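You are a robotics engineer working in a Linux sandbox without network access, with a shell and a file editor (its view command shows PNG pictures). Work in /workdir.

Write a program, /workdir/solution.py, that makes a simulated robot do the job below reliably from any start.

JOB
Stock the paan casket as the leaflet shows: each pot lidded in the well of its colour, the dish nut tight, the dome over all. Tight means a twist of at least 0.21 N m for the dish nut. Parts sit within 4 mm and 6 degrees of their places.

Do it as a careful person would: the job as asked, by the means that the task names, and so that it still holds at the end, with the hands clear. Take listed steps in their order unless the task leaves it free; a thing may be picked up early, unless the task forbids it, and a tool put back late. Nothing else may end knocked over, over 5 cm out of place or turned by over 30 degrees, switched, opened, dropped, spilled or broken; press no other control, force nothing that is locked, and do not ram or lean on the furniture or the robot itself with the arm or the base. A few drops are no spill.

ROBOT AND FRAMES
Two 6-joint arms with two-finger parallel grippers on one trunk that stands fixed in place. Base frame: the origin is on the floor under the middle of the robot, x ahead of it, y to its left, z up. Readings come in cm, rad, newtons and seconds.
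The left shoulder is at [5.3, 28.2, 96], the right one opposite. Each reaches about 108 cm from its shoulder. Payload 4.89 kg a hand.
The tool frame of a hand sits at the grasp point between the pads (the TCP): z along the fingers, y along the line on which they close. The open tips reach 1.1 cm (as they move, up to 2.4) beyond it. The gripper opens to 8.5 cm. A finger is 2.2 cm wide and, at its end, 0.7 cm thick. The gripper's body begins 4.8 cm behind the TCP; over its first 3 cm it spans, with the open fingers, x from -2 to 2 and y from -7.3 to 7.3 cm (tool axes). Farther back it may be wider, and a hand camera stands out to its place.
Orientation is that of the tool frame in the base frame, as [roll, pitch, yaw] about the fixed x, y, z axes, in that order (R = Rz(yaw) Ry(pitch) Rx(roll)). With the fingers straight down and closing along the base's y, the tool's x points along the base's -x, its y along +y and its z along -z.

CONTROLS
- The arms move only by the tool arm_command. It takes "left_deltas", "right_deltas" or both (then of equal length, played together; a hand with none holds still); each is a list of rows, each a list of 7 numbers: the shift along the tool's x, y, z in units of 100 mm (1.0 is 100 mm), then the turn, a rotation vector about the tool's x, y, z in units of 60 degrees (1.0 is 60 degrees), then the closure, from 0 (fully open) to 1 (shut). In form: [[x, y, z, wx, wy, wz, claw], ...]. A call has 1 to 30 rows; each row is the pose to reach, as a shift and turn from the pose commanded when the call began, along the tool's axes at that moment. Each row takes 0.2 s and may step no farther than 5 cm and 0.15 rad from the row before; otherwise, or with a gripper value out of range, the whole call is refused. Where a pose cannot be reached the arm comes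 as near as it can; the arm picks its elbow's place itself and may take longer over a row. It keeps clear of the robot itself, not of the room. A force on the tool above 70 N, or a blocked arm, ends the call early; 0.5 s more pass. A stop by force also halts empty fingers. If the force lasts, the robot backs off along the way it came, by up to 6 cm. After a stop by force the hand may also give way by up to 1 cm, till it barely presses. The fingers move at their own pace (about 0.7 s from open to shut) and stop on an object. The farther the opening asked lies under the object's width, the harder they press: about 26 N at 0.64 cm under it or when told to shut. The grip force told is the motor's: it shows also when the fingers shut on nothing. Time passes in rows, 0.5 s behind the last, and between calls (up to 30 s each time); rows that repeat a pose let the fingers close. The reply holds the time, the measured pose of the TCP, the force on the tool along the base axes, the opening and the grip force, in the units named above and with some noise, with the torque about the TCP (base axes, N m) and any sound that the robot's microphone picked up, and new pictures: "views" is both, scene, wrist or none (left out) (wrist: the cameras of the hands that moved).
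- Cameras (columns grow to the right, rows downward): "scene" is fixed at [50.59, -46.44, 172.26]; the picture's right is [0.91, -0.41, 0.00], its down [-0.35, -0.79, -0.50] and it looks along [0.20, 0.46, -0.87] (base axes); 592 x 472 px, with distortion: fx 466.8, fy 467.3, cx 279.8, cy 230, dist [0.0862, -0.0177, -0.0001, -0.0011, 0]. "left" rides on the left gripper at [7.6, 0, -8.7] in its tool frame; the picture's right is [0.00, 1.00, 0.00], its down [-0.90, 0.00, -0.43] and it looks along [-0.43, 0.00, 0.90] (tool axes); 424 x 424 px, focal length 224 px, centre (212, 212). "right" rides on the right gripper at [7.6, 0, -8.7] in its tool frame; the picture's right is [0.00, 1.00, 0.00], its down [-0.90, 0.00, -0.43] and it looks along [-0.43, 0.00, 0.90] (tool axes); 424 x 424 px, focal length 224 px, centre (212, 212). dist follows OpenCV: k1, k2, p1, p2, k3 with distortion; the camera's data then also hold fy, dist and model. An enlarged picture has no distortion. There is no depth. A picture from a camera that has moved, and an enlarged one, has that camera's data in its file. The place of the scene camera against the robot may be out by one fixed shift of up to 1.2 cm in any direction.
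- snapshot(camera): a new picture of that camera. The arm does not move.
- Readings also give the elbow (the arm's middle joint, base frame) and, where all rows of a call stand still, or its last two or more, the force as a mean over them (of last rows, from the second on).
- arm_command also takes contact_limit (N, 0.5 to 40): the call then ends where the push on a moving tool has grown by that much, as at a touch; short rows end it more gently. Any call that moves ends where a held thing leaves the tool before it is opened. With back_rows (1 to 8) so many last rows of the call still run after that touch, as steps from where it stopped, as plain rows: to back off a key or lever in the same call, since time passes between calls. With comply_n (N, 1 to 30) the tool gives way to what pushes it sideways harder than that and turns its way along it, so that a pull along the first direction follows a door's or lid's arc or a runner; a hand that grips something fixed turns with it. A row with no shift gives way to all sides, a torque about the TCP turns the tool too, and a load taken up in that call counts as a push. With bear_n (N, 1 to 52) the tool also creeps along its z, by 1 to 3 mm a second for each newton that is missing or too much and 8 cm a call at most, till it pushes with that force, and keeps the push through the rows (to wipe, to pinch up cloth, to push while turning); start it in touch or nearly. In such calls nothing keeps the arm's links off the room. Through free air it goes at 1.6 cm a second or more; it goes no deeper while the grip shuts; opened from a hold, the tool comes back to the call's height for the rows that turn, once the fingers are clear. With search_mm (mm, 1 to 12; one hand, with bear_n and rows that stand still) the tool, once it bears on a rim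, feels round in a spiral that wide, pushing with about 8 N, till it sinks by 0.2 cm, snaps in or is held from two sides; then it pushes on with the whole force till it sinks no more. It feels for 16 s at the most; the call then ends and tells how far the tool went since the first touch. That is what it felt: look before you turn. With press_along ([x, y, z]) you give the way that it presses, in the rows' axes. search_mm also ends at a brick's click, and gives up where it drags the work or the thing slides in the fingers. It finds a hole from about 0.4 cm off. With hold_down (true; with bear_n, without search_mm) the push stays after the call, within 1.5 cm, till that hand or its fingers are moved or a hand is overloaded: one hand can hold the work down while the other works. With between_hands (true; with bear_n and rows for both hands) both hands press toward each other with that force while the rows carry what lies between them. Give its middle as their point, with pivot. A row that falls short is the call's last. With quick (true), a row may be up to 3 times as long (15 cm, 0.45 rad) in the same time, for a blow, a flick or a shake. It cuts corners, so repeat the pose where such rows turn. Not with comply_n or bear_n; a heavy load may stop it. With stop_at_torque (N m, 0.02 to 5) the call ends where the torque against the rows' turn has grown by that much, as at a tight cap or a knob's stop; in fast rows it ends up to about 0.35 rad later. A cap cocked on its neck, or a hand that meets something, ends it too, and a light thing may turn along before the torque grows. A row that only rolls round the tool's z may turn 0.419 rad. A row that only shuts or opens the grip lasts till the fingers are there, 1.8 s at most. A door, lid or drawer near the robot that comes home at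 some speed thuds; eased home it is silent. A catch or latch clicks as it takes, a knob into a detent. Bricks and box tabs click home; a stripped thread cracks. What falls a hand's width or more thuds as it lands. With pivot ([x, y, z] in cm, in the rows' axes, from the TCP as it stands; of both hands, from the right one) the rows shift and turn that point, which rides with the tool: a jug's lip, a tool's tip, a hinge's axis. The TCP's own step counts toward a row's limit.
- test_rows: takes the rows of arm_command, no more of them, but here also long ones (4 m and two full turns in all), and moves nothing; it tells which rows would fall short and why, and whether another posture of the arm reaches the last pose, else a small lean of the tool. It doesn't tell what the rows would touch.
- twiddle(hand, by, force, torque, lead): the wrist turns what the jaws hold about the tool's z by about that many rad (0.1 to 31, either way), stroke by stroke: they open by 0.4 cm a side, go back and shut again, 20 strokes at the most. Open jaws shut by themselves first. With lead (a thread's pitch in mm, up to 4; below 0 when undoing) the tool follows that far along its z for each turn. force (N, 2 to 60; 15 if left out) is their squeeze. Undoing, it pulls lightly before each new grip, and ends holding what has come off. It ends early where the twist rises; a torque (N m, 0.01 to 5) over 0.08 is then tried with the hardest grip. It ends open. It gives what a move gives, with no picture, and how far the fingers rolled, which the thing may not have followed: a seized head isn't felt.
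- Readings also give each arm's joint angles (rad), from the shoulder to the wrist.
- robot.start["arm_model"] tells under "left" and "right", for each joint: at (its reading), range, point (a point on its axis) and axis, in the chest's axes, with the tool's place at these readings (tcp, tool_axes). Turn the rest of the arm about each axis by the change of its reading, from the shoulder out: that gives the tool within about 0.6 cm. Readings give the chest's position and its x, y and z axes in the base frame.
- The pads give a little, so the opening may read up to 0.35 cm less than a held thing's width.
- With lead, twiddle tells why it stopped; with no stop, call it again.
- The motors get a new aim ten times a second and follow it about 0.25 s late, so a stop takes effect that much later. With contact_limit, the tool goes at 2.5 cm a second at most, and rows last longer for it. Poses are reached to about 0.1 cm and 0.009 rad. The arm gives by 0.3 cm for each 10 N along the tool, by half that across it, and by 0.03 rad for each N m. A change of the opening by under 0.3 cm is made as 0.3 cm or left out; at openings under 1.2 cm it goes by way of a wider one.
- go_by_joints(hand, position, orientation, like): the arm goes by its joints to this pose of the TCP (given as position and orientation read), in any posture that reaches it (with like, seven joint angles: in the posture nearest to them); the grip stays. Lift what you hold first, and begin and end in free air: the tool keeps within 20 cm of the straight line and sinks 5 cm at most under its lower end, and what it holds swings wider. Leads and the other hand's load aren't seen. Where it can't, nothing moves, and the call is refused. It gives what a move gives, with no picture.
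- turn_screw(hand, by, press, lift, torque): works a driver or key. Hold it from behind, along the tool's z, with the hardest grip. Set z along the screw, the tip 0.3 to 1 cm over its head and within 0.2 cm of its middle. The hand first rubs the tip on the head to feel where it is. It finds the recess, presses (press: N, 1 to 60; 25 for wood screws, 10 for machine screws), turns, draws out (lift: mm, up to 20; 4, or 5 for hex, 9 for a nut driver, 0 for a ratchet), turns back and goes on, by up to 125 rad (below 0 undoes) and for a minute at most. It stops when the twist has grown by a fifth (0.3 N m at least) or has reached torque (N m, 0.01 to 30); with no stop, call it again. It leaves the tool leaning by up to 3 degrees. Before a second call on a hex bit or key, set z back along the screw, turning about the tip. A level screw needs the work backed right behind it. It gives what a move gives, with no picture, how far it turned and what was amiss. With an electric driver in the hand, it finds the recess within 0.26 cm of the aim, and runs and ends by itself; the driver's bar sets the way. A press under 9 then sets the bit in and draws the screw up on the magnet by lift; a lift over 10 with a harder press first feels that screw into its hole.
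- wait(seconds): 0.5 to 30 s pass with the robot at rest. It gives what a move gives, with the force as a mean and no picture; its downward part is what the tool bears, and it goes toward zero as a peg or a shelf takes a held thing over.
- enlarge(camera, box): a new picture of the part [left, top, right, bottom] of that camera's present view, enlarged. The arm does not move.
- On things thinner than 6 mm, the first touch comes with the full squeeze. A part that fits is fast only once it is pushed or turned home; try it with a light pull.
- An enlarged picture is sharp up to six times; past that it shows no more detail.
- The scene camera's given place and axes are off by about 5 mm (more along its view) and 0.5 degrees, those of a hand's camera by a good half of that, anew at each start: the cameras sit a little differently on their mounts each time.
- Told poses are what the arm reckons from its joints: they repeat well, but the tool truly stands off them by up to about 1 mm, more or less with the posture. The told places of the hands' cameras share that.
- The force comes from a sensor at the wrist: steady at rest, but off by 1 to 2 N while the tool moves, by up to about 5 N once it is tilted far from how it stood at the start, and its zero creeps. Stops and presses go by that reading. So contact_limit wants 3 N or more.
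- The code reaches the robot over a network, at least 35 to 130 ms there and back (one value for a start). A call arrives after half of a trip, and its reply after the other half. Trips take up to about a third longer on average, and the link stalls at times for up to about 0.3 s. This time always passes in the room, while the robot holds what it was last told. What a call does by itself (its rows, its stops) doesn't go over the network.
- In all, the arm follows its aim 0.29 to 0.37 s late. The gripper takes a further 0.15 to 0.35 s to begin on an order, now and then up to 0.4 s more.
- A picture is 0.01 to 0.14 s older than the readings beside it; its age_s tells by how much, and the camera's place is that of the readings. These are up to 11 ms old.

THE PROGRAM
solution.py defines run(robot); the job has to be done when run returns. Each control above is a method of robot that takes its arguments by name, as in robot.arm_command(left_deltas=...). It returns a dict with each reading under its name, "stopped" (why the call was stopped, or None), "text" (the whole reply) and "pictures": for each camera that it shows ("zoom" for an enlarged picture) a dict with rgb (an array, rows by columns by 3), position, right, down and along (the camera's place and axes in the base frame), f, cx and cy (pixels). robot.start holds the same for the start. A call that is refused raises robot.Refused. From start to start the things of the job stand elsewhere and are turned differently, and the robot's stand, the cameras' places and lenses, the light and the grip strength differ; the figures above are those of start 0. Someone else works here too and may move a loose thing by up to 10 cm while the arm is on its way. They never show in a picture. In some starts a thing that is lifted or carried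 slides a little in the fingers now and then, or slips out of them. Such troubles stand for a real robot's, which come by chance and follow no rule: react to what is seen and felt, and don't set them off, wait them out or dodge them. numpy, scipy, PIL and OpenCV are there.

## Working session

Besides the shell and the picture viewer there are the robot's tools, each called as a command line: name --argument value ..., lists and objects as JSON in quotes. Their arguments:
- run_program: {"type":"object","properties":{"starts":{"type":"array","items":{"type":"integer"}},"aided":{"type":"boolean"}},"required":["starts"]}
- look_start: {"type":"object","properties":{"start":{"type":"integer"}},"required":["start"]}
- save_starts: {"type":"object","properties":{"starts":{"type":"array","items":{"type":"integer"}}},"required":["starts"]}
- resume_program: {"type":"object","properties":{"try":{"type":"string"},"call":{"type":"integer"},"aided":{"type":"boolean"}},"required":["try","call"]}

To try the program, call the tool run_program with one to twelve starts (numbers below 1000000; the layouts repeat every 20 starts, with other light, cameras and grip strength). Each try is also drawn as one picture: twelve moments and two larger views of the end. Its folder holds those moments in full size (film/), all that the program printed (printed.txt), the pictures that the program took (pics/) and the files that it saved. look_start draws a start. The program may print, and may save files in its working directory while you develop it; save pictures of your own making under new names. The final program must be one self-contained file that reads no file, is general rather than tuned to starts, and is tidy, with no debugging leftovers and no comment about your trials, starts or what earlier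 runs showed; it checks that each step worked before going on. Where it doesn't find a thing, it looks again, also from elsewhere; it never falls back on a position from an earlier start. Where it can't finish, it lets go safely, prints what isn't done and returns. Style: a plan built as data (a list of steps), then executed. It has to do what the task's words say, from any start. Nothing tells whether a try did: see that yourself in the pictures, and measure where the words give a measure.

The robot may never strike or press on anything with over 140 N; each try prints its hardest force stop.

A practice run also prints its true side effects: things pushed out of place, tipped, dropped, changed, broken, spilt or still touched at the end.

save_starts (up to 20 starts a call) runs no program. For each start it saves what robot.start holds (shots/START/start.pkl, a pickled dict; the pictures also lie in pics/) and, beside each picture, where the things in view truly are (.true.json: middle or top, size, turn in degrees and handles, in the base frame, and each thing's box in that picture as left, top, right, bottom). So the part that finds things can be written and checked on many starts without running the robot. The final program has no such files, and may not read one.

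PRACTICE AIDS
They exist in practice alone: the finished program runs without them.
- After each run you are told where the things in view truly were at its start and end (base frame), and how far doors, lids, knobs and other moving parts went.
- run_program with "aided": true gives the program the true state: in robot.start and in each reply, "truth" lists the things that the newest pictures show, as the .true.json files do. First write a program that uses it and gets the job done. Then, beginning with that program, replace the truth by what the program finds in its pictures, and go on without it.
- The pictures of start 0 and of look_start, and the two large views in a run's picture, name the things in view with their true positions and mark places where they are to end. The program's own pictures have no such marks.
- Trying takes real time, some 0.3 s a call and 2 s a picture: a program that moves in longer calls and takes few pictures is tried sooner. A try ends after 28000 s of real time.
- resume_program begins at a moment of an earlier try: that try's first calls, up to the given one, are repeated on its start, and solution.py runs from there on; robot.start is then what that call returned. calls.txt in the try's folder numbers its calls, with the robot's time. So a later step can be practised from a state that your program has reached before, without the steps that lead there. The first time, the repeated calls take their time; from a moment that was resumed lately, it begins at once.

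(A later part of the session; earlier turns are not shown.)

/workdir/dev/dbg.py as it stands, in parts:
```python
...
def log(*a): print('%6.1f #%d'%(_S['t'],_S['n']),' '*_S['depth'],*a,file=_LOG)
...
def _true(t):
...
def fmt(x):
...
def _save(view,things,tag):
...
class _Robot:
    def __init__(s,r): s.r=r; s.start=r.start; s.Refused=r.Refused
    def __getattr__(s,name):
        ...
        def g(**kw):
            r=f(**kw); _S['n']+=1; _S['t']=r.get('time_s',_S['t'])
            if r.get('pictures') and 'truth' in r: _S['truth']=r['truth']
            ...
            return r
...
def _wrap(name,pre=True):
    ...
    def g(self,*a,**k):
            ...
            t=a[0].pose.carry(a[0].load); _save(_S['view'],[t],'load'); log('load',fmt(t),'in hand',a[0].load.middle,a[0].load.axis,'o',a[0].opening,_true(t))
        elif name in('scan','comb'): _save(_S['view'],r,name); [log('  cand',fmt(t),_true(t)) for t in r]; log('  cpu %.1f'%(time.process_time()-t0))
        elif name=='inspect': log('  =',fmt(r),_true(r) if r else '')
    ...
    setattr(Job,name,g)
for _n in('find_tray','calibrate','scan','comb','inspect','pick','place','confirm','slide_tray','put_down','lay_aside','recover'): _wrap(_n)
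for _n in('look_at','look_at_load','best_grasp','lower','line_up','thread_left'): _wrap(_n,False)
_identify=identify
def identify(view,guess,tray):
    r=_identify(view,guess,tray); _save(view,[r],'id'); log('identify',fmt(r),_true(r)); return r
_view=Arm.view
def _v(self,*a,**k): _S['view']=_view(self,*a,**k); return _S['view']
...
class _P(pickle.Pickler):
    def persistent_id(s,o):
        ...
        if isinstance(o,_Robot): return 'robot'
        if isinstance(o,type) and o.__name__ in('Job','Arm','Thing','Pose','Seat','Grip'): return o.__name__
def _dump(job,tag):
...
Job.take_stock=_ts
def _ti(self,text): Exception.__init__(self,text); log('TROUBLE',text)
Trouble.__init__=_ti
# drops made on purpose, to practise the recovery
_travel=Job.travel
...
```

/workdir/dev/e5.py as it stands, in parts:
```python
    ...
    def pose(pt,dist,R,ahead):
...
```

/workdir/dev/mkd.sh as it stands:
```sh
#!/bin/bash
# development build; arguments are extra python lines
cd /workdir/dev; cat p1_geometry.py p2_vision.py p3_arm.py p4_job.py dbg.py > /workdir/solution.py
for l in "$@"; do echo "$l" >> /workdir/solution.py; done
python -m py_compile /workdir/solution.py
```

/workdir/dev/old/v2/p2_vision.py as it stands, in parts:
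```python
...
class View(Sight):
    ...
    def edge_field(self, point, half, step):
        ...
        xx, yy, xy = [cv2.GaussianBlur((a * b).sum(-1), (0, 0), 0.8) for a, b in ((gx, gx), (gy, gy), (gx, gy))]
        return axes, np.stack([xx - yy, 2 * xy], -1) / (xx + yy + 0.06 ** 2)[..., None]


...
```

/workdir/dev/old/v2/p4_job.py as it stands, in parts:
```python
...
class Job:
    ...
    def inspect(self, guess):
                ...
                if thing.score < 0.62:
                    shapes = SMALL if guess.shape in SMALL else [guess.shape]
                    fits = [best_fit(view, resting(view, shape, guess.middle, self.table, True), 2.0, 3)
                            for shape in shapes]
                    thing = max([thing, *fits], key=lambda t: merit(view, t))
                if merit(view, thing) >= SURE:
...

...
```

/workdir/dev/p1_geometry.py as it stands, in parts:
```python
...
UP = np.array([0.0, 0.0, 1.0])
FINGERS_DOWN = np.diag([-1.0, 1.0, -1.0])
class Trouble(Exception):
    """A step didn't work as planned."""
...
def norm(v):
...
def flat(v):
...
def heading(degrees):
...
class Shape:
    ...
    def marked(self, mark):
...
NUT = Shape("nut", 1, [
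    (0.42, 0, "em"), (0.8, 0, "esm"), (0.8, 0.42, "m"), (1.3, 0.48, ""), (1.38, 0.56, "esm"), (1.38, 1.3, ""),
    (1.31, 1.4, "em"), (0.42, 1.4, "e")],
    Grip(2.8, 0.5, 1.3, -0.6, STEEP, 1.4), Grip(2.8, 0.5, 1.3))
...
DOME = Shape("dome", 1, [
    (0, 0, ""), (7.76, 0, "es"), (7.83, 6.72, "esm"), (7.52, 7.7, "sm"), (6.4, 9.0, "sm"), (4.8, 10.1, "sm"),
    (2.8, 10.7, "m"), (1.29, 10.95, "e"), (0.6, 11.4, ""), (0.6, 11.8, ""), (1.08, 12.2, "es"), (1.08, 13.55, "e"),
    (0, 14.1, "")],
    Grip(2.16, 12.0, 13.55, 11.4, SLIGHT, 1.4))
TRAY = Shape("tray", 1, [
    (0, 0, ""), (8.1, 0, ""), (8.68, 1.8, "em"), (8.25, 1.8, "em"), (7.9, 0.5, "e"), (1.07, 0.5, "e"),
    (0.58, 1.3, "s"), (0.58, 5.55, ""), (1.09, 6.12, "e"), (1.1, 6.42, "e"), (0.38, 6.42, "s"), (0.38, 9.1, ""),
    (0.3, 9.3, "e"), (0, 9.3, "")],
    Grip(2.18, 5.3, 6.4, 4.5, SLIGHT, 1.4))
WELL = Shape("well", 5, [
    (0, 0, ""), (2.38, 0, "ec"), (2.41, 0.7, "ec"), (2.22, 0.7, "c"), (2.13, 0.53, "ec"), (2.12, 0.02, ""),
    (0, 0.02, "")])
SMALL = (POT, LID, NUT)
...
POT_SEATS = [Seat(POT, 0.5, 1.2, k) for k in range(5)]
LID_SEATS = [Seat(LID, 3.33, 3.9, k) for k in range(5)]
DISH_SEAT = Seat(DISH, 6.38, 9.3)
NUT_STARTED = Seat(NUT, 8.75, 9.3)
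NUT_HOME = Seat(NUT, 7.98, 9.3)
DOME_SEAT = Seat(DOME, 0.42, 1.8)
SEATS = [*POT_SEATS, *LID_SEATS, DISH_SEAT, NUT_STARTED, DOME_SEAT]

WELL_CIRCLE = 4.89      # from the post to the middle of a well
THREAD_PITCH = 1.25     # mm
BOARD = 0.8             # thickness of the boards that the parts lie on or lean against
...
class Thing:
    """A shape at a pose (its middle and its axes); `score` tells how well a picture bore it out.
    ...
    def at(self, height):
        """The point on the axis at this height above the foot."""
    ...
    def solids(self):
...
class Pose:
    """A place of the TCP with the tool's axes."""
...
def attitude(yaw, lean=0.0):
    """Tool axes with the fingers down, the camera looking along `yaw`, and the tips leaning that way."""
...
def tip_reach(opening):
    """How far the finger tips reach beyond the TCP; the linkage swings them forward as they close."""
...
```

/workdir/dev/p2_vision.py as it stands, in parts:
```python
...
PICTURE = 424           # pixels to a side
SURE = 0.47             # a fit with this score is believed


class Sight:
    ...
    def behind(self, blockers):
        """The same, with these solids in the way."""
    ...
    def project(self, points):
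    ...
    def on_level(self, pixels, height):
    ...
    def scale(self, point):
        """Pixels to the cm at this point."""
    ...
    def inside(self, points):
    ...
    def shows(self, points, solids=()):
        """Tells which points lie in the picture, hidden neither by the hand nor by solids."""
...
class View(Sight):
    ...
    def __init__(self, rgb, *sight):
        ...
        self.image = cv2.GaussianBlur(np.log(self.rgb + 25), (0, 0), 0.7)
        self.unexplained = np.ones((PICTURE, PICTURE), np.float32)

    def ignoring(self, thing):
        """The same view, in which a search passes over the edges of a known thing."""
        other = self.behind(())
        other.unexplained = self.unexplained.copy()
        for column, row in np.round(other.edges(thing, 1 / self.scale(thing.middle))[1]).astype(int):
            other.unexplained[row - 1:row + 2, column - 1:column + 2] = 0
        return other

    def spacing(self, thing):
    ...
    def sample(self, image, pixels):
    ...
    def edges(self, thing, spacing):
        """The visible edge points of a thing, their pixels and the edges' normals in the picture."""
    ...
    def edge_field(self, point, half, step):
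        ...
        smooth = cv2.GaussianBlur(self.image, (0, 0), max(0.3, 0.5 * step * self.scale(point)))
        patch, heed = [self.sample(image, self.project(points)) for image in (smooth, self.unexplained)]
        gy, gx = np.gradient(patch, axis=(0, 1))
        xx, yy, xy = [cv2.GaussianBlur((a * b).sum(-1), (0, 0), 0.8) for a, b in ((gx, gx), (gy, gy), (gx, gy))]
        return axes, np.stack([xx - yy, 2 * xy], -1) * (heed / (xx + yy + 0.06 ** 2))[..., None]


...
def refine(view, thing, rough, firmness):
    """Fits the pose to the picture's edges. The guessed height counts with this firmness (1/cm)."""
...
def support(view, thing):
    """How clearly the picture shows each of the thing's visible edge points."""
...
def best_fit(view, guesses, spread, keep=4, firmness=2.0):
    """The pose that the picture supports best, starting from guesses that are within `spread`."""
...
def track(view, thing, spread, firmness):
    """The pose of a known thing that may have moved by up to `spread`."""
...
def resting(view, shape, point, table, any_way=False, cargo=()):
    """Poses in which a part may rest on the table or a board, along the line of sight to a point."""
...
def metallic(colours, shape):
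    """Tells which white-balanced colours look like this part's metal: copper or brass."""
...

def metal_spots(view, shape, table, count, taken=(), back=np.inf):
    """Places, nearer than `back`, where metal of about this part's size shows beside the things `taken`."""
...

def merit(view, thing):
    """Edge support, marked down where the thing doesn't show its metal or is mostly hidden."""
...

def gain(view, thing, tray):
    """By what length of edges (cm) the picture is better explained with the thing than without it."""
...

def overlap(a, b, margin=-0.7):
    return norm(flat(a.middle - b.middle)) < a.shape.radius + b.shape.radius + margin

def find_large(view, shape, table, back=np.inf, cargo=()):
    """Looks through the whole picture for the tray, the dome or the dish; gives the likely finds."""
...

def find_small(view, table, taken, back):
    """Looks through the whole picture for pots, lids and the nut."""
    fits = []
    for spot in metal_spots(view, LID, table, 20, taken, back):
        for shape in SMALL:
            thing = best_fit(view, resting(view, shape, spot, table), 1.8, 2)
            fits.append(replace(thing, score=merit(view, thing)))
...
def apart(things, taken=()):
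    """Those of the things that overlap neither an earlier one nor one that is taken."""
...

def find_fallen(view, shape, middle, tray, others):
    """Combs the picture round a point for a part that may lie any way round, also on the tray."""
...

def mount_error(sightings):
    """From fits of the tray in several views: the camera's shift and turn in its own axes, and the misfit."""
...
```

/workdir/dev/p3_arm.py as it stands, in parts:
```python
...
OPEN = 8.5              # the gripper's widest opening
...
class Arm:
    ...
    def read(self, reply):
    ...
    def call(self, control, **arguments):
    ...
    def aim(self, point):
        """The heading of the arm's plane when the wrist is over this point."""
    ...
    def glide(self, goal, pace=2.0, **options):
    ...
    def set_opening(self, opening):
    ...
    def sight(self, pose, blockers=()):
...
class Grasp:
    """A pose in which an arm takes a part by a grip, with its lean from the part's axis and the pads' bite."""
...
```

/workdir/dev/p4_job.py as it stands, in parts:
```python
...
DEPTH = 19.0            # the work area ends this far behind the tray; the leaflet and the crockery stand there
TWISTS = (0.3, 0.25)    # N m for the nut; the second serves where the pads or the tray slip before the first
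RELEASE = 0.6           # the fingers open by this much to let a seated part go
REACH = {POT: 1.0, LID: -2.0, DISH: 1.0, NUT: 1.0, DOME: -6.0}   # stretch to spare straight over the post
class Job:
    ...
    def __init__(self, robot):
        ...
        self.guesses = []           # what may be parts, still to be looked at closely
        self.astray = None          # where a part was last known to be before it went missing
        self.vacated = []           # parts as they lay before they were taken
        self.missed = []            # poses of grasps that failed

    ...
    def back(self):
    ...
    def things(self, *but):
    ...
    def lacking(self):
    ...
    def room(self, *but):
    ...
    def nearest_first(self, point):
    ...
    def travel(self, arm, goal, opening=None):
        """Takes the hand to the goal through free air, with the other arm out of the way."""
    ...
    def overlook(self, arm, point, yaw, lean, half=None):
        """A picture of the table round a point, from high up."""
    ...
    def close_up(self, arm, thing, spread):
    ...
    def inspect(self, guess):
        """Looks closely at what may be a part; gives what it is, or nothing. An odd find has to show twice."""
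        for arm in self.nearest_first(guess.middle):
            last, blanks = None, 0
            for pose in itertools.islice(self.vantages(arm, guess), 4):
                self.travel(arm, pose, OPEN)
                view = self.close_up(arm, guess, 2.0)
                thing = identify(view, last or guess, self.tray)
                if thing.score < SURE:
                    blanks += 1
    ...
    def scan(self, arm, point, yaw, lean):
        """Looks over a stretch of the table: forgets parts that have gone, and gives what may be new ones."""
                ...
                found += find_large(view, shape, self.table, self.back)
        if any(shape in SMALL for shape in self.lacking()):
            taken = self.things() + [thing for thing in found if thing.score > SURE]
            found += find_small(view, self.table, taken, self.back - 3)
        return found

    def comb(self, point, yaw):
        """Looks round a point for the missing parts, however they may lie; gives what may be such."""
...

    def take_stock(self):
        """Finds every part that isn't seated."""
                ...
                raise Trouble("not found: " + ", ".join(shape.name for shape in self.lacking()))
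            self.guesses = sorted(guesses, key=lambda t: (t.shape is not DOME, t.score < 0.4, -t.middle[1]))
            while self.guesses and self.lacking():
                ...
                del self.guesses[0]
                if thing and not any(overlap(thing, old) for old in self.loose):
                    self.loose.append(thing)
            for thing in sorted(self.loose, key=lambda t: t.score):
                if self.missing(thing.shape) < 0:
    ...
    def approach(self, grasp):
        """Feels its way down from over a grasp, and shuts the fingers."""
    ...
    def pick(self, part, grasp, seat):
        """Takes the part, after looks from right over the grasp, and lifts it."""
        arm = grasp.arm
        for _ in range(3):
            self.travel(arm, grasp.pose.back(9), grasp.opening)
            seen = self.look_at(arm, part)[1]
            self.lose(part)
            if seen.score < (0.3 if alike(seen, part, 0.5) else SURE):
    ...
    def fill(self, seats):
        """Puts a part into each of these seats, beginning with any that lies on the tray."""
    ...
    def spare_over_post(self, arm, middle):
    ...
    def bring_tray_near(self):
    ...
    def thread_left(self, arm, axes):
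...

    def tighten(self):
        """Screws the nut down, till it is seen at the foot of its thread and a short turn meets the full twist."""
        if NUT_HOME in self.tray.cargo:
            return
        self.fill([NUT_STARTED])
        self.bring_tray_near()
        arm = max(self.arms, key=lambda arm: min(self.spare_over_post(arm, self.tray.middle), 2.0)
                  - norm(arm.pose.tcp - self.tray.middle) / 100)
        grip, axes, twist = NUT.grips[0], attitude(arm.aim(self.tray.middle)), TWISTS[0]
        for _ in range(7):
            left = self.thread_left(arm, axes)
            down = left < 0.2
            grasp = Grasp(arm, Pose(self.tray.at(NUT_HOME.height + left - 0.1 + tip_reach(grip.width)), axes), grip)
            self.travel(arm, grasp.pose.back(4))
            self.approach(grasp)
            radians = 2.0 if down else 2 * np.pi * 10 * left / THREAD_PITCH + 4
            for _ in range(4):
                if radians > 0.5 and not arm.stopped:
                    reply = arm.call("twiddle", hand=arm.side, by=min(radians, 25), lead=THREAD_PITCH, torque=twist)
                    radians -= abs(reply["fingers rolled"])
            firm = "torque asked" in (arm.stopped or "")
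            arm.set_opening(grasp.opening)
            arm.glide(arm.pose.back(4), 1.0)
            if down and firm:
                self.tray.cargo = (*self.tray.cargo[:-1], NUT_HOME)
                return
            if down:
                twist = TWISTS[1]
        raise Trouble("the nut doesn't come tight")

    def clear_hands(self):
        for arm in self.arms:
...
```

```bash
cd /workdir/dev && python - <<'EOF'
s=open('p2_vision.py').read()
def rep(a,b):
    global s
    assert a in s, a
    s=s.replace(a,b)
rep('''        self.unexplained = np.ones((PICTURE, PICTURE), np.float32)

    def ignoring(self, thing):
        """The same view, in which a search passes over the edges of a known thing."""
        other = self.behind(())
        other.unexplained = self.unexplained.copy()
        for column, row in np.round(other.edges(thing, 1 / self.scale(thing.middle))[1]).astype(int):
            other.unexplained[row - 1:row + 2, column - 1:column + 2] = 0
        return other
''','')
rep('''        patch, heed = [self.sample(image, self.project(points)) for image in (smooth, self.unexplained)]
        gy, gx = np.gradient(patch, axis=(0, 1))
''','''        gy, gx = np.gradient(self.sample(smooth, self.project(points)), axis=(0, 1))
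''')
rep("* (heed / (xx + yy + 0.06 ** 2))[..., None]","/ (xx + yy + 0.06 ** 2)[..., None]")
a=s.index('def metal_spots('); b=s.index('def merit(')
s=s[:a]+'''def level_grid(view, shape, table):
    """Points all over the view, at the height of the middle of a part that stands on the table."""
    middle = view.on_level(np.full(2, PICTURE / 2), table + min(shape.height / 2 + BOARD, 7.0))
    steps = np.arange(-50, 50, CELL)
    return middle + np.stack(np.meshgrid(steps, steps, [0.0], indexing="ij"), -1)[:, :, 0]


def densest(points, marked, shape, count):
    """The points of a grid round which most are marked, in a patch of this part's size."""
    across = 2 * int(shape.radius / CELL) + 3
    disc = cv2.getStructuringElement(cv2.MORPH_ELLIPSE, (across, across)).astype(np.float32)
    density = cv2.GaussianBlur(cv2.filter2D(marked.astype(np.float32), -1, disc / disc.sum()), (0, 0), across / 8)
    spots = []
    while len(spots) < count and density.max() > 0.04:
        spots.append(points[np.unravel_index(density.argmax(), density.shape)])
        density[norm(points - spots[-1]) < 1.4 * shape.radius] = 0
    return spots


def metal_spots(view, shape, table, count, taken=(), back=np.inf):
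    """Places, nearer than `back`, where this part's metal shows beside the things `taken`."""
    points = level_grid(view, shape, table)
    pixels = view.project(points)
    metal = metallic(view.sample(view.rgb, pixels), shape) & view.inside(points) & (points[..., 0] < back)
    metal[metal] = view.shows(view.on_level(pixels[metal], table), taken)
    return densest(points, metal, shape, count)


def changed_spots(view, before, shape, table, count):
    """Places that look unlike they did in an earlier picture from the same pose."""
    points, kernel = level_grid(view, shape, table), np.ones((3, 3), np.uint8)
    now, low, high = [sight.sample(image, sight.project(points)) for sight, image in (
        (view, view.image), (before, cv2.erode(before.image, kernel)), (before, cv2.dilate(before.image, kernel)))]
    changed = (np.maximum(now - high, low - now).max(axis=-1) > 0.1) & before.inside(points)
    changed[changed] = view.shows(points[changed])
    return densest(points, changed, shape, count)


'''+s[b:]
rep('''SURE = 0.47             # a fit with this score is believed
''','''SURE = 0.47             # a fit with this score is believed
CELL = 0.2              # of the grid in which the table is searched for colours and changes
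''')
a=s.index('def gain('); b=s.index('def overlap(')
s=s[:a]+'''def gain(view, thing, known):
    """By what length of edges (cm) the picture is better explained with the thing than by the known ones alone."""
    def surplus(sight, solid):
        return (support(sight, solid) - 0.35).sum() * sight.spacing(solid)

    return surplus(view, thing) + sum(
        surplus(view.behind([thing]), other) - surplus(view.behind(()), other) for other in known)


def likeliest(view, fits, known, table):
    """The fit that adds most to the known things, with its merit as its score; one that adds little isn't sure."""
    near = [refine(view.behind(()), other, 0.1, 3.0) for other in known if overlap(fits[0], other, 4)]
    best = -np.inf, replace(fits[0], score=0.0)
    for thing in fits:
        if thing.bottom > table - 0.8 and not any(clash(thing, solid) for other in known for solid in other.solids()):
            score = merit(view, thing)
            worth = gain(view, thing, near) * score / max(thing.score, 0.01)
            if worth > best[0]:
                best = worth, replace(thing, score=score if worth > 2 * thing.shape.size else min(score, 0.4))
    return best[1]


def any_way_fits(view, shape, point, known, table, spread):
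    """Fits of a part that lies any way round near the line of sight to a point, be it on top of known things."""
    heights = table + np.arange(0.3, 12, 0.5)
    ray = np.array([view.on_level(view.project(point), height) for height in heights])
    floor = heights[view.shows(ray).argmax()] - 0.3
    lifts = (0, 2, 4) if any(overlap(Thing(shape, ray[4]), other, 1) for other in known) else (0,)
    return [best_fit(view, resting(view, shape, point, floor + lift, True), spread, 4, 0.7) for lift in lifts]


def identify(view, guess, shapes, known, table):
    """What the picture shows near the guess, be it another of these parts or one that lies another way round."""
    fits = [track(view, guess, 2.5, 0.7)]
    if fits[0].score < 0.62:
        fits += [fit for shape in shapes for fit in any_way_fits(view, shape, guess.middle, known, table, 2.5)]
    best = likeliest(view, fits, known, table)
    fits = [track(view, best, 0.5, 0.3)]
    if best.shape in SMALL:
        fits.append(track(view, replace(best, axes=best.axes @ FINGERS_DOWN), 1.5, 0.7))
    return likeliest(view, fits, known, table)


'''+s[b:]
rep('''def find_large(''','''def clash(a, b):
    """Tells whether two things would take the same room."""
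    if TRAY in (a.shape, b.shape) or WELL in (a.shape, b.shape):
        return False
    return norm(a.middle - b.middle) < (0.7 * min(a.shape.radius, b.shape.radius))


def find_large(''')
rep('''def find_small(view, table, taken, back):
    """Looks through the whole picture for pots, lids and the nut."""''','''def find_small(view, shapes, table, taken, back, any_way):
    """Looks through the whole picture for pots, lids or the nut."""''')
rep('''        for shape in SMALL:
            thing = best_fit(view, resting(view, shape, spot, table), 1.8, 2)''','''        for shape in shapes:
            thing = best_fit(view, resting(view, shape, spot, table, any_way), 1.8, 2)''')
a=s.index('def find_fallen('); b=s.index('def mount_error(')
s=s[:a]+s[b:]
open('p2_vision.py','w').write(s)

s=open('p1_geometry.py').read()
rep("SEATS = [*POT_SEATS, *LID_SEATS, DISH_SEAT, NUT_STARTED, DOME_SEAT]\n","")
open('p1_geometry.py','w').write(s)

s=open('p4_job.py').read()
rep('''        self.astray = None          # where a part was last known to be before it went missing
''','''        self.astray = None          # where a part was last known to be before it went missing
        self.reference = None       # an arm and its picture of the table before the last part was taken
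''')
rep('''        for arm in self.nearest_first(guess.middle):
            last, blanks = None, 0
''','''        shapes = SMALL if guess.shape in SMALL else [guess.shape]
        for arm in self.nearest_first(guess.middle):
            last, blanks = None, 0
''')
rep('''                view = self.close_up(arm, guess, 2.0)
                thing = identify(view, last or guess, self.tray)
''','''                view = self.close_up(arm, guess, 2.5)
                thing = identify(view, last or guess, shapes, [self.tray, *self.loose], self.table)
''')
rep('''            found += find_small(view, self.table, taken, self.back - 3)
''','''            found += find_small(view, small, self.table, taken, self.back - 3, any_way=self.reference is not None)
''')
rep('''        if any(shape in SMALL for shape in self.lacking()):
''','''        if small := [shape for shape in self.lacking() if shape in SMALL]:
''')
a=s.index('    def comb('); b=s.index('    def take_stock(')
s=s[:a]+'''    def take_reference(self, arm, part):
        """Keeps a picture of the way from the part to the tray, against which to find it should it fall."""
        point = flat(part.middle + self.tray.middle) / 2 + self.table * UP
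        self.reference = arm, self.overlook(arm, point, 0, 5)

    def changes(self):
        """Looks again as for the reference picture; gives what may be a missing part where the two differ."""
        (arm, before), found = self.reference, []
        self.travel(arm, before.hand, OPEN)
        view = arm.view()
        for shape in self.lacking():
            for spot in changed_spots(view, before, shape, self.table, 5):
                close = self.close_up(arm, Thing(shape, spot), 3.5)
                fits = any_way_fits(close, shape, spot, self.things(), self.table, 1.2 * shape.radius ** 0.7 + 0.7)
                found.append(likeliest(close, fits, self.things(), self.table))
        return apart(sorted([thing for thing in found if thing.score > 0.2], key=lambda t: -t.score))

    def searches(self):
        """Gives lists of what may be parts, from ever more thorough looks, first where one went astray."""
        def sweep(ahead, aside, yaw, lean):
            return apart([thing for arm in self.arms for thing in self.scan(
                arm, self.home + [ahead, aside * arm.sign, 0], yaw * arm.sign, lean)])

        point = self.astray
        if self.reference:
            yield self.changes()
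        if point is not None:
            arm = self.nearest_first(point)[0]
            yield self.scan(arm, point, arm.aim(point), 5)
        for look in (-8, 30, 0, 5), (-8, 30, 35, 18), (-5, 6, -20, 8), (-12, 42, -30, 0), (0, 34, 60, 10):
            yield sweep(*look)
        for yaw in range(0, 360, 36) if self.reference else ():
            yield [Thing(self.lacking()[0], self.tray.at(3) + 5.5 * heading(yaw))]

'''+s[b:]
rep('''                if thing and not any(overlap(thing, old) for old in self.loose):
                    self.loose.append(thing)
''','''                if thing:
                    self.loose.append(thing)
''')
rep('''key=lambda t: (t.shape is not DOME, t.score < 0.4, -t.middle[1]))''','''key=lambda t: (t.shape is not DOME, t.score < SURE, -t.middle[1]))''')
rep('''        arm = grasp.arm
        for _ in range(3):
            self.travel(arm, grasp.pose.back(9), grasp.opening)
            seen =''','''        arm = grasp.arm
        self.take_reference(arm, part)
        for _ in range(3):
            self.travel(arm, grasp.pose.back(9), grasp.opening)
            seen =''')
a=s.index('    def tighten('); b=s.index('    def clear_hands(')
s=s[:a]+'''    def tighten(self):
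        """Screws the nut down, till it has met the full twist and is seen at the foot of its thread."""
        if NUT_HOME in self.tray.cargo:
            return
        self.fill([NUT_STARTED])
        self.bring_tray_near()
        arm = max(self.arms, key=lambda arm: min(self.spare_over_post(arm, self.tray.middle), 2.0)
                  - norm(arm.pose.tcp - self.tray.middle) / 100)
        grip, axes = NUT.grips[0], attitude(arm.aim(self.tray.middle))
        left = self.thread_left(arm, axes)
        for twist in TWISTS:
            grasp = Grasp(arm, Pose(self.tray.at(NUT_HOME.height + left - 0.1 + tip_reach(grip.width)), axes), grip)
            self.travel(arm, grasp.pose.back(4))
            self.approach(grasp)
            radians = max(1.0, 2 * np.pi * 10 * left / THREAD_PITCH + 5)
            for _ in range(4):
                if radians > 0.5 and not arm.stopped:
                    reply = arm.call("twiddle", hand=arm.side, by=min(radians, 25), lead=THREAD_PITCH, torque=twist)
                    radians -= abs(reply["fingers rolled"])
            firm = "torque asked" in (arm.stopped or "")
            arm.set_opening(grasp.opening)
            arm.glide(arm.pose.back(4), 1.0)
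            left = self.thread_left(arm, axes)
            if firm and left < 0.2:
                self.tray.cargo = (*self.tray.cargo[:-1], NUT_HOME)
                return
        raise Trouble("the nut doesn't come tight")

'''+s[b:]
rep('''TWISTS = (0.3, 0.25)    # N m for the nut; the second serves where the pads or the tray slip before the first
''','''TWISTS = (0.3, 0.28, 0.26, 0.25, 0.24, 0.24)    # N m for the nut; less where the pads or the tray slip first
''')
open('p4_job.py','w').write(s)

s=open('dbg.py').read()
rep("elif name in('scan','comb'): _save(_S['view'],r,name);","elif name in('scan','changes'): _save(_S['view' if name=='scan' else 'whole'],r,name);")
rep("'scan','comb','inspect'","'scan','changes','inspect'")
rep('''def identify(view,guess,tray):
    r=_identify(view,guess,tray); _save(view,[r],'id'); log('identify',fmt(r),_true(r)); return r
''','''def identify(view,*a):
    t0=time.process_time(); r=_identify(view,*a); _save(view,[r],'id'); log('identify',fmt(r),_true(r),'cpu %.0f'%(time.process_time()-t0)); return r
_changed=changed_spots
def changed_spots(view,before,*a):
    r=_changed(view,before,*a); _S['whole']=view; log('changed',fmt(r),'truth',[(x['name'],x['centre'],x['tilt']) for x in _S['truth'] if x['tilt']>35 and 'board' not in x['name']]); return r
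''')
open('dbg.py','w').write(s)
EOF
awk 'length>120{print FILENAME": "FNR": "length}' p?_*.py; ./mkd.sh "DROPS=dict(pot=2,lid=3,dish=1,nut=1,dome=1)"
```

```text
(no output)
```

```bash
cd /workdir/runs && for d in 012_start*; do echo $d $(stat -c %y $d/log.txt | cut -c1-19) first: $(stat -c %y $d/$(ls $d | grep '^v0' | head -1) | cut -c1-19) last: $(stat -c %y $d/$(ls $d | grep '^v[0-9]' | tail -1) | cut -c1-19); done; grep -c "cpu" 012_start5/log.txt; grep -o "cpu [0-9.]*" 012_start5/log.txt | awk '{s+=$2}END{print s}'; df -h /workdir | tail -1; du -sh /workdir/runs
```

```text
012_start12 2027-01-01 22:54:39 first: 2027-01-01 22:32:27 last: 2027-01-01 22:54:39
012_start13 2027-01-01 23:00:25 first: 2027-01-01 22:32:53 last: 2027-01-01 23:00:25
012_start2 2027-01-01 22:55:33 first: 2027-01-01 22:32:26 last: 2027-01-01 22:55:33
012_start3 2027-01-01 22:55:17 first: 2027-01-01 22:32:26 last: 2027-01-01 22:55:17
012_start5 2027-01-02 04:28:07 first: 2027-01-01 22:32:51 last: 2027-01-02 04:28:07
012_start7 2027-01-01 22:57:59 first: 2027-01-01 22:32:47 last: 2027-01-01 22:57:59
297
9893.2
/dev/vda        252G  2.7G   79G   4% /
1.2G	/workdir/runs
```

```bash
cd /workdir/dev && python - <<'EOF'
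s=open('dbg.py').read()
def rep(a,b):
    global s
    assert a in s, a
    s=s.replace(a,b)
rep('''            r=f(**kw); _S['n']+=1;''','''            if _S['n']>globals().get('MAXCALLS',1000) or time.process_time()>globals().get('MAXCPU',900): raise RuntimeError('dev budget spent')
            r=f(**kw); _S['n']+=1;''')
rep('''def _ti(self,text): Exception.__init__(self,text); log('TROUBLE',text)''','''def _ti(self,text):
    Exception.__init__(self,text); log('TROUBLE',text)
    if text.startswith('not found'): raise RuntimeError(text)''')
open('dbg.py','w').write(s)
EOF
./mkd.sh "DROPS=dict(pot=2,lid=2,dish=1,nut=1,dome=1)"
```

```text
(no output)
```

run_program --starts '[4,8,9,10,11,15]' --aided true

```text
start 4: the program ran to its end; ended at 223 s after 89 calls; force stops 0; side effects: none; picture: runs/013_start4/film.png
truly, at the start (base frame, cm): paan casket tray middle [82.3, -1.1, 80.6], turned -21.0 degrees; white pot middle [70.7, -37.7, 78.5], turned 78.0 degrees; pot lid middle [69.4, 45.0, 78.0], turned 7.0 degrees; blue pot middle [78.1, -18.3, 78.5], turned 63.0 degrees; pot lid middle [67.3, 20.1, 78.0], turned -13.0 degrees; red pot middle [71.7, -21.3, 78.5], turned 96.0 degrees; pot lid middle [77.2, 25.6, 78.0], turned -88.0 degrees; green pot middle [85.1, -39.6, 78.5], turned -172.0 degrees; pot lid middle [82.8, 16.2, 77.7], turned 85.0 degrees; yellow pot middle [66.9, -44.8, 78.3], turned -146.0 degrees; pot lid middle [84.7, 26.9, 78.0], turned -88.0 degrees; leaf dish middle [81.4, -30.8, 77.6], turned -84.0 degrees; casket dome middle [81.2, 38.0, 83.8], turned -87.0 degrees; dish nut middle [80.3, -42.2, 77.5], turned -170.0 degrees; pot board middle [77.2, -31.3, 76.4], turned -84.0 degrees; dome board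 middle [77.0, 32.1, 76.4], turned -88.0 degrees
truly, at the end (base frame, cm): paan casket tray middle [82.3, -1.1, 80.6], turned -21.0 degrees; white pot middle [70.7, -37.7, 78.5], turned 78.0 degrees; pot lid middle [69.4, 45.0, 78.0], turned 7.0 degrees; blue pot middle [78.1, -18.3, 78.5], turned 63.0 degrees; pot lid middle [67.3, 20.1, 78.0], turned -13.0 degrees; red pot middle [78.2, -3.8, 78.2], turned 107.0 degrees; pot lid middle [77.2, 25.6, 78.0], turned -88.0 degrees; green pot middle [85.1, -39.6, 78.5], turned -172.0 degrees; pot lid middle [82.8, 16.2, 77.7], turned 85.0 degrees; yellow pot middle [66.9, -44.8, 78.3], turned -146.0 degrees; pot lid middle [84.7, 26.9, 78.0], turned -88.0 degrees; leaf dish middle [81.4, -30.8, 77.6], turned -84.0 degrees; casket dome middle [81.2, 38.0, 83.8], turned -87.0 degrees; dish nut middle [80.3, -42.2, 77.5], turned -170.0 degrees; pot board middle [77.2, -31.3, 76.4], turned -84.0 degrees; leaflet middle [110.8, 0.8, 89.3], turned -80.0 degrees
n.py", line 1582, in fill
    self.take_stock()
    ~~~~~~~~~~~~~~~^^
  File "solution.py", line 1903, in _ts
    _dump(self,'s%d'%_S['number'])
    ~~~~~^^^^^^^^^^^^^^^^^^^^^^^^^
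  File "solution.py", line 1896, in _dump
    with open('state_%d_%s.pkl'%(_S['n'],tag),'wb') as f: _P(f).dump((job,_S['number']))
                                                          ~~~~~~~~~~^^^^^^^^^^^^^^^^^^^^
_pickle.PicklingError: Can't pickle <class '<run_path>.View'>: import of module '<run_path>' failed

start 8: the program ran to its end; ended at 309 s after 107 calls; force stops 0; side effects: none; picture: runs/013_start8/film.png
truly, at the start (base frame, cm): paan casket tray middle [82.3, -11.7, 80.6], turned -107.0 degrees; white pot middle [87.9, -56.4, 78.3], turned 123.0 degrees; pot lid middle [68.9, 15.4, 78.0], turned -94.0 degrees; blue pot middle [74.3, -55.9, 78.5], turned -141.0 degrees; pot lid middle [68.4, 6.6, 78.0], turned 47.0 degrees; red pot middle [66.0, -38.9, 78.3], turned 121.0 degrees; pot lid middle [75.1, 16.4, 78.0], turned -80.0 degrees; green pot middle [85.8, -29.4, 78.5], turned -110.0 degrees; pot lid middle [85.9, 5.2, 78.0], turned 174.0 degrees; yellow pot middle [70.8, -45.2, 78.5], turned -87.0 degrees; pot lid middle [83.9, 14.5, 78.0], turned -94.0 degrees; leaf dish middle [88.1, -42.7, 77.6], turned -78.0 degrees; casket dome middle [81.8, 36.8, 83.7], turned 105.0 degrees; dish nut middle [82.0, -54.5, 77.5], turned 26.0 degrees; dome board middle [76.8, 20.4, 76.4], turned -94.0 degrees; pot board middle [78.0, -41.1, 76.4], turned -87.0 degrees
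truly, at the end (base frame, cm): paan casket tray middle [79.8, -11.2, 80.6], turned -107.0 degrees; white pot middle [87.9, -56.4, 78.3], turned 123.0 degrees; pot lid middle [68.9, 15.4, 78.0], turned -94.0 degrees; blue pot middle [74.3, -55.9, 78.5], turned -141.0 degrees; pot lid middle [68.4, 6.6, 78.0], turned 47.0 degrees; red pot middle [66.0, -38.9, 78.3], turned 121.0 degrees; pot lid middle [75.1, 16.4, 78.0], turned -80.0 degrees; green pot middle [75.1, -12.9, 78.2], turned -89.0 degrees; pot lid middle [85.9, 5.2, 78.0], turned 174.0 degrees; yellow pot middle [70.8, -45.2, 78.5], turned -87.0 degrees; pot lid middle [83.9, 14.5, 78.0], turned -94.0 degrees; leaf dish middle [88.1, -42.7, 77.6], turned -78.0 degrees; casket dome middle [81.8, 36.8, 83.7], turned 105.0 degrees; dish nut middle [82.0, -54.5, 77.5], turned 26.0 degrees; pot board middle [78.0, -41.1, 76.4], turned -87.0 degrees; leaflet middle [110.1, -9.4, 89.3], turned -92.0 degrees
n.py", line 1582, in fill
    self.take_stock()
    ~~~~~~~~~~~~~~~^^
  File "solution.py", line 1903, in _ts
    _dump(self,'s%d'%_S['number'])
    ~~~~~^^^^^^^^^^^^^^^^^^^^^^^^^
  File "solution.py", line 1896, in _dump
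    with open('state_%d_%s.pkl'%(_S['n'],tag),'wb') as f: _P(f).dump((job,_S['number']))
                                                          ~~~~~~~~~~^^^^^^^^^^^^^^^^^^^^
_pickle.PicklingError: Can't pickle <class '<run_path>.View'>: import of module '<run_path>' failed

start 9: the program ran to its end; ended at 461 s after 137 calls; force stops 0; side effects: none; picture: runs/013_start9/film.png
truly, at the start (base frame, cm): paan casket tray middle [88.1, 1.8, 80.6], turned 17.0 degrees; white pot middle [73.0, -25.0, 78.5], turned -172.0 degrees; pot lid middle [69.2, 26.6, 78.0], turned -93.0 degrees; blue pot middle [79.0, -44.9, 78.5], turned 111.0 degrees; pot lid middle [70.5, 16.2, 77.8], turned 21.0 degrees; red pot middle [87.0, -20.1, 78.5], turned 123.0 degrees; pot lid middle [76.6, 25.2, 78.0], turned -93.0 degrees; green pot middle [78.4, -18.7, 78.5], turned 104.0 degrees; pot lid middle [80.8, 19.5, 78.0], turned -93.0 degrees; yellow pot middle [68.8, -17.2, 78.3], turned -20.0 degrees; pot lid middle [85.2, 28.0, 78.0], turned -48.0 degrees; leaf dish middle [84.2, -30.9, 77.6], turned -82.0 degrees; casket dome middle [71.5, 46.2, 83.6], turned -41.0 degrees; dish nut middle [72.4, -36.9, 77.5], turned 20.0 degrees; dome board middle [77.0, 31.7, 76.4], turned -93.0 degrees; pot board middle [79.9, -31.5, 76.4], turned -82.0 degrees
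truly, at the end (base frame, cm): paan casket tray middle [82.4, 1.7, 80.6], turned 18.0 degrees; white pot middle [73.0, -25.0, 78.5], turned -172.0 degrees; pot lid middle [69.2, 26.6, 78.0], turned -93.0 degrees; blue pot middle [79.0, -44.9, 78.5], turned 94.0 degrees; pot lid middle [70.5, 16.2, 77.8], turned 21.0 degrees; red pot middle [87.0, -20.1, 78.5], turned 123.0 degrees; pot lid middle [76.6, 25.2, 78.0], turned -93.0 degrees; green pot middle [78.4, -18.7, 78.5], turned 104.0 degrees; pot lid middle [80.8, 19.5, 78.0], turned -93.0 degrees; yellow pot middle [68.8, -17.2, 78.3], turned -20.0 degrees; pot lid middle [85.2, 28.0, 78.0], turned -48.0 degrees; leaf dish middle [84.2, -30.9, 77.6], turned -82.0 degrees; casket dome middle [71.5, 46.2, 83.6], turned -41.0 degrees; dish nut middle [72.4, -36.9, 77.5], turned 20.0 degrees; leaflet middle [111.3, -0.5, 89.3], turned -90.0 degrees; pot board middle [79.9, -31.5, 76.4], turned -82.0 degrees
put each pot into the well of its colour: the lift was stopped (stopped in row 13 (right hand): the held thing left the tool; the commanded pose is now the measured one)
n.py", line 1582, in fill
    self.take_stock()
    ~~~~~~~~~~~~~~~^^
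  File "solution.py", line 1903, in _ts
    _dump(self,'s%d'%_S['number'])
    ~~~~~^^^^^^^^^^^^^^^^^^^^^^^^^
  File "solution.py", line 1896, in _dump
    with open('state_%d_%s.pkl'%(_S['n'],tag),'wb') as f: _P(f).dump((job,_S['number']))
                                                          ~~~~~~~~~~^^^^^^^^^^^^^^^^^^^^
_pickle.PicklingError: Can't pickle <class '<run_path>.View'>: import of module '<run_path>' failed

start 10: the program ran to its end; ended at 336 s after 109 calls; force stops 0; side effects: none; picture: runs/013_start10/film.png
truly, at the start (base frame, cm): paan casket tray middle [77.8, 0.7, 80.6], turned 12.0 degrees; white pot middle [75.7, -22.1, 78.5], turned -180.0 degrees; pot lid middle [58.5, 39.7, 78.0], turned 11.0 degrees; blue pot middle [60.6, -43.2, 78.5], turned -88.0 degrees; pot lid middle [65.5, 15.2, 78.0], turned -95.0 degrees; red pot middle [55.1, -14.9, 77.7], turned -113.0 degrees; pot lid middle [68.2, 28.5, 78.0], turned -149.0 degrees; green pot middle [73.9, -15.2, 78.1], turned 36.0 degrees; pot lid middle [74.4, 18.5, 78.0], turned -15.0 degrees; yellow pot middle [62.4, -19.9, 78.5], turned -41.0 degrees; pot lid middle [54.9, 31.4, 77.7], turned -99.0 degrees; leaf dish middle [70.5, -34.8, 77.6], turned 98.0 degrees; casket dome middle [73.9, 43.2, 83.6], turned -82.0 degrees; dish nut middle [73.6, -45.4, 77.5], turned 78.0 degrees; dome board middle [67.0, 30.0, 76.4], turned -90.0 degrees; pot board middle [67.8, -31.9, 76.4], turned -88.0 degrees
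truly, at the end (base frame, cm): paan casket tray middle [77.8, 0.7, 80.6], turned 12.0 degrees; white pot middle [75.7, -22.1, 78.5], turned -180.0 degrees; pot lid middle [58.5, 39.7, 78.0], turned 11.0 degrees; blue pot middle [72.8, 1.3, 78.2], turned -64.0 degrees; pot lid middle [65.5, 15.2, 78.0], turned -95.0 degrees; red pot middle [55.1, -14.9, 77.7], turned -113.0 degrees; pot lid middle [68.2, 28.5, 78.0], turned -149.0 degrees; green pot middle [73.9, -15.2, 78.1], turned 36.0 degrees; pot lid middle [74.4, 18.5, 78.0], turned -15.0 degrees; yellow pot middle [62.4, -19.9, 78.5], turned -41.0 degrees; pot lid middle [54.9, 31.4, 77.7], turned -99.0 degrees; leaf dish middle [70.5, -34.8, 77.6], turned 98.0 degrees; casket dome middle [73.9, 43.2, 83.6], turned -82.0 degrees; dish nut middle [73.6, -45.4, 77.5], turned 78.0 degrees; leaflet middle [102.8, -0.9, 89.3], turned -84.0 degrees; dome board middle [67.0, 30.0, 76.4], turned -90.0 degrees
n.py", line 1582, in fill
    self.take_stock()
    ~~~~~~~~~~~~~~~^^
  File "solution.py", line 1903, in _ts
    _dump(self,'s%d'%_S['number'])
    ~~~~~^^^^^^^^^^^^^^^^^^^^^^^^^
  File "solution.py", line 1896, in _dump
    with open('state_%d_%s.pkl'%(_S['n'],tag),'wb') as f: _P(f).dump((job,_S['number']))
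                                                          ~~~~~~~~~~^^^^^^^^^^^^^^^^^^^^
_pickle.PicklingError: Can't pickle <class '<run_path>.View'>: import of module '<run_path>' failed

start 11: the program ran to its end; ended at 211 s after 86 calls; force stops 0; side effects: none; picture: runs/013_start11/film.png
truly, at the start (base frame, cm): paan casket tray middle [75.2, -9.9, 80.6], turned -98.0 degrees; white pot middle [56.1, -36.0, 78.2], turned 170.0 degrees; pot lid middle [59.6, 14.9, 78.0], turned -92.0 degrees; blue pot middle [55.7, -28.8, 78.2], turned 127.0 degrees; pot lid middle [56.9, 4.6, 77.8], turned -169.0 degrees; red pot middle [64.0, -24.2, 78.2], turned 123.0 degrees; pot lid middle [67.1, 13.7, 78.0], turned -92.0 degrees; green pot middle [71.1, -26.5, 78.5], turned -61.0 degrees; pot lid middle [65.5, 5.6, 78.0], turned -62.0 degrees; yellow pot middle [70.6, -56.1, 78.3], turned 87.0 degrees; pot lid middle [77.6, 8.1, 78.0], turned -146.0 degrees; leaf dish middle [62.6, -45.5, 77.6], turned -178.0 degrees; casket dome middle [69.6, 34.6, 83.8], turned -108.0 degrees; dish nut middle [76.5, -51.5, 77.5], turned -171.0 degrees; pot board middle [68.2, -40.4, 76.4], turned -89.0 degrees; dome board middle [67.3, 20.2, 76.4], turned -92.0 degrees
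truly, at the end (base frame, cm): paan casket tray middle [75.2, -9.9, 80.6], turned -98.0 degrees; pot lid middle [59.6, 14.9, 78.0], turned -92.0 degrees; blue pot middle [55.7, -28.8, 78.2], turned 127.0 degrees; pot lid middle [56.9, 4.6, 77.8], turned -169.0 degrees; red pot middle [64.0, -24.2, 78.2], turned 123.0 degrees; pot lid middle [67.1, 13.7, 78.0], turned -92.0 degrees; green pot middle [70.9, -12.2, 78.2], turned -50.0 degrees; pot lid middle [65.5, 5.6, 78.0], turned -62.0 degrees; pot lid middle [77.6, 8.1, 78.0], turned -146.0 degrees; casket dome middle [69.6, 34.6, 83.8], turned -108.0 degrees; leaflet middle [97.3, -8.5, 89.3], turned -91.0 degrees; pot board middle [68.2, -40.4, 76.4], turned -89.0 degrees; dome board middle [67.3, 20.2, 76.4], turned -92.0 degrees; steel cup of fennel seeds middle [98.0, -40.0, 78.0], turned -90.0 degrees
n.py", line 1582, in fill
    self.take_stock()
    ~~~~~~~~~~~~~~~^^
  File "solution.py", line 1903, in _ts
    _dump(self,'s%d'%_S['number'])
    ~~~~~^^^^^^^^^^^^^^^^^^^^^^^^^
  File "solution.py", line 1896, in _dump
    with open('state_%d_%s.pkl'%(_S['n'],tag),'wb') as f: _P(f).dump((job,_S['number']))
                                                          ~~~~~~~~~~^^^^^^^^^^^^^^^^^^^^
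_pickle.PicklingError: Can't pickle <class '<run_path>.View'>: import of module '<run_path>' failed

start 15: the program ran to its end; ended at 209 s after 86 calls; force stops 0; side effects: none; picture: runs/013_start15/film.png
truly, at the start (base frame, cm): paan casket tray middle [76.8, -9.0, 80.6], turned -147.0 degrees; white pot middle [72.2, -26.7, 78.5], turned -126.0 degrees; pot lid middle [64.5, 14.5, 78.0], turned -90.0 degrees; blue pot middle [68.1, -50.9, 78.5], turned 36.0 degrees; pot lid middle [82.2, 9.8, 78.0], turned -86.0 degrees; red pot middle [64.8, -29.5, 78.5], turned -122.0 degrees; pot lid middle [71.5, 16.8, 78.0], turned -51.0 degrees; green pot middle [79.6, -27.1, 78.5], turned 57.0 degrees; pot lid middle [76.5, 8.0, 78.0], turned -90.0 degrees; yellow pot middle [64.4, -40.4, 78.5], turned 6.0 degrees; pot lid middle [84.2, 18.8, 77.7], turned -26.0 degrees; leaf dish middle [81.6, -42.8, 77.5], turned 85.0 degrees; casket dome middle [74.1, 30.9, 83.8], turned -2.0 degrees; dish nut middle [61.8, -48.8, 77.5], turned 157.0 degrees; pot board middle [70.2, -41.3, 76.4], turned -89.0 degrees; dome board middle [72.0, 20.0, 76.4], turned -90.0 degrees
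truly, at the end (base frame, cm): paan casket tray middle [76.8, -9.0, 80.6], turned -147.0 degrees; white pot middle [72.2, -26.7, 78.5], turned -126.0 degrees; pot lid middle [64.5, 14.5, 78.0], turned -90.0 degrees; blue pot middle [81.5, -7.7, 78.2], turned 76.0 degrees; pot lid middle [82.2, 9.8, 78.0], turned -86.0 degrees; red pot middle [64.8, -29.5, 78.5], turned -122.0 degrees; pot lid middle [71.5, 16.8, 78.0], turned -51.0 degrees; green pot middle [79.6, -27.1, 78.5], turned 57.0 degrees; pot lid middle [76.5, 8.0, 78.0], turned -90.0 degrees; yellow pot middle [64.4, -40.4, 78.5], turned 6.0 degrees; pot lid middle [84.2, 18.8, 77.7], turned -26.0 degrees; leaf dish middle [81.6, -42.8, 77.5], turned 85.0 degrees; casket dome middle [74.1, 30.9, 83.8], turned -2.0 degrees; leaflet middle [105.7, -8.0, 89.3], turned -89.0 degrees; dome board middle [72.0, 20.0, 76.4], turned -90.0 degrees; pot board middle [70.2, -41.3, 76.4], turned -89.0 degrees
n.py", line 1582, in fill
    self.take_stock()
    ~~~~~~~~~~~~~~~^^
  File "solution.py", line 1903, in _ts
    _dump(self,'s%d'%_S['number'])
    ~~~~~^^^^^^^^^^^^^^^^^^^^^^^^^
  File "solution.py", line 1896, in _dump
    with open('state_%d_%s.pkl'%(_S['n'],tag),'wb') as f: _P(f).dump((job,_S['number']))
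                                                          ~~~~~~~~~~^^^^^^^^^^^^^^^^^^^^
_pickle.PicklingError: Can't pickle <class '<run_path>.View'>: import of module '<run_path>' failed
```

```bash
cd /workdir/dev && sed -i "s/in('Job','Arm','Thing','Pose','Seat','Grip')/in('Job','Arm','Thing','Pose','Seat','Grip','View')/" dbg.py off.py && n=$(grep -n "TROUBLE" ../runs/013_start9/log.txt | head -1 | cut -d: -f1); sed -n "$((n)),$((n+42))p" ../runs/013_start9/log.txt | cut -c1-220; for s in 4 8 9 10 11 15; do echo $s $(grep -c "> inspect" ../runs/013_start$s/log.txt) $(grep -c identify ../runs/013_start$s/log.txt) $(grep "STEP put each" ../runs/013_start$s/log.txt | cut -c1-14); done
```

```text
 452.1 #132   TROUBLE the lift was stopped (stopped in row 13 (right hand): the held thing left the tool; the commanded pose is now the measured one)
 452.1 #132  > recover
 453.0 #133     opening 0.00 -> 0.0
 453.0 #133   > find_tray
 460.9 #137    look right <tray [82.35  1.82 80.76] t0 s0.77> moved [0.03 0.04 0.1 ]  | err [-0.05  0.12  0.16] tilt 0 yaw 18.0
 460.9 #137  Traceback (most recent call last):
  File "solution.py", line 1934, in run
    if not perform(job,step) and step.needed:
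           ~~~~~~~^^^^^^^^^^
  File "solution.py", line 1797, in perform
    step.action(job, *step.arguments)
    ~~~~~~~~~~~^^^^^^^^^^^^^^^^^^^^^^
  File "solution.py", line 1582, in fill
    self.take_stock()
    ~~~~~~~~~~~~~~~^^
  File "solution.py", line 1903, in _ts
    _dump(self,'s%d'%_S['number'])
    ~~~~~^^^^^^^^^^^^^^^^^^^^^^^^^
  File "solution.py", line 1896, in _dump
    with open('state_%d_%s.pkl'%(_S['n'],tag),'wb') as f: _P(f).dump((job,_S['number']))
                                                          ~~~~~~~~~~^^^^^^^^^^^^^^^^^^^^
_pickle.PicklingError: Can't pickle <class '<run_path>.View'>: import of module '<run_path>' failed

4 13 13 171.3 #65 ST
8 15 16 240.1 #73 ST
9 20 27 394.5 #110 S
10 17 20 287.1 #85 ST
11 13 13 163.8 #62 ST
15 13 13 155.4 #62 ST
```

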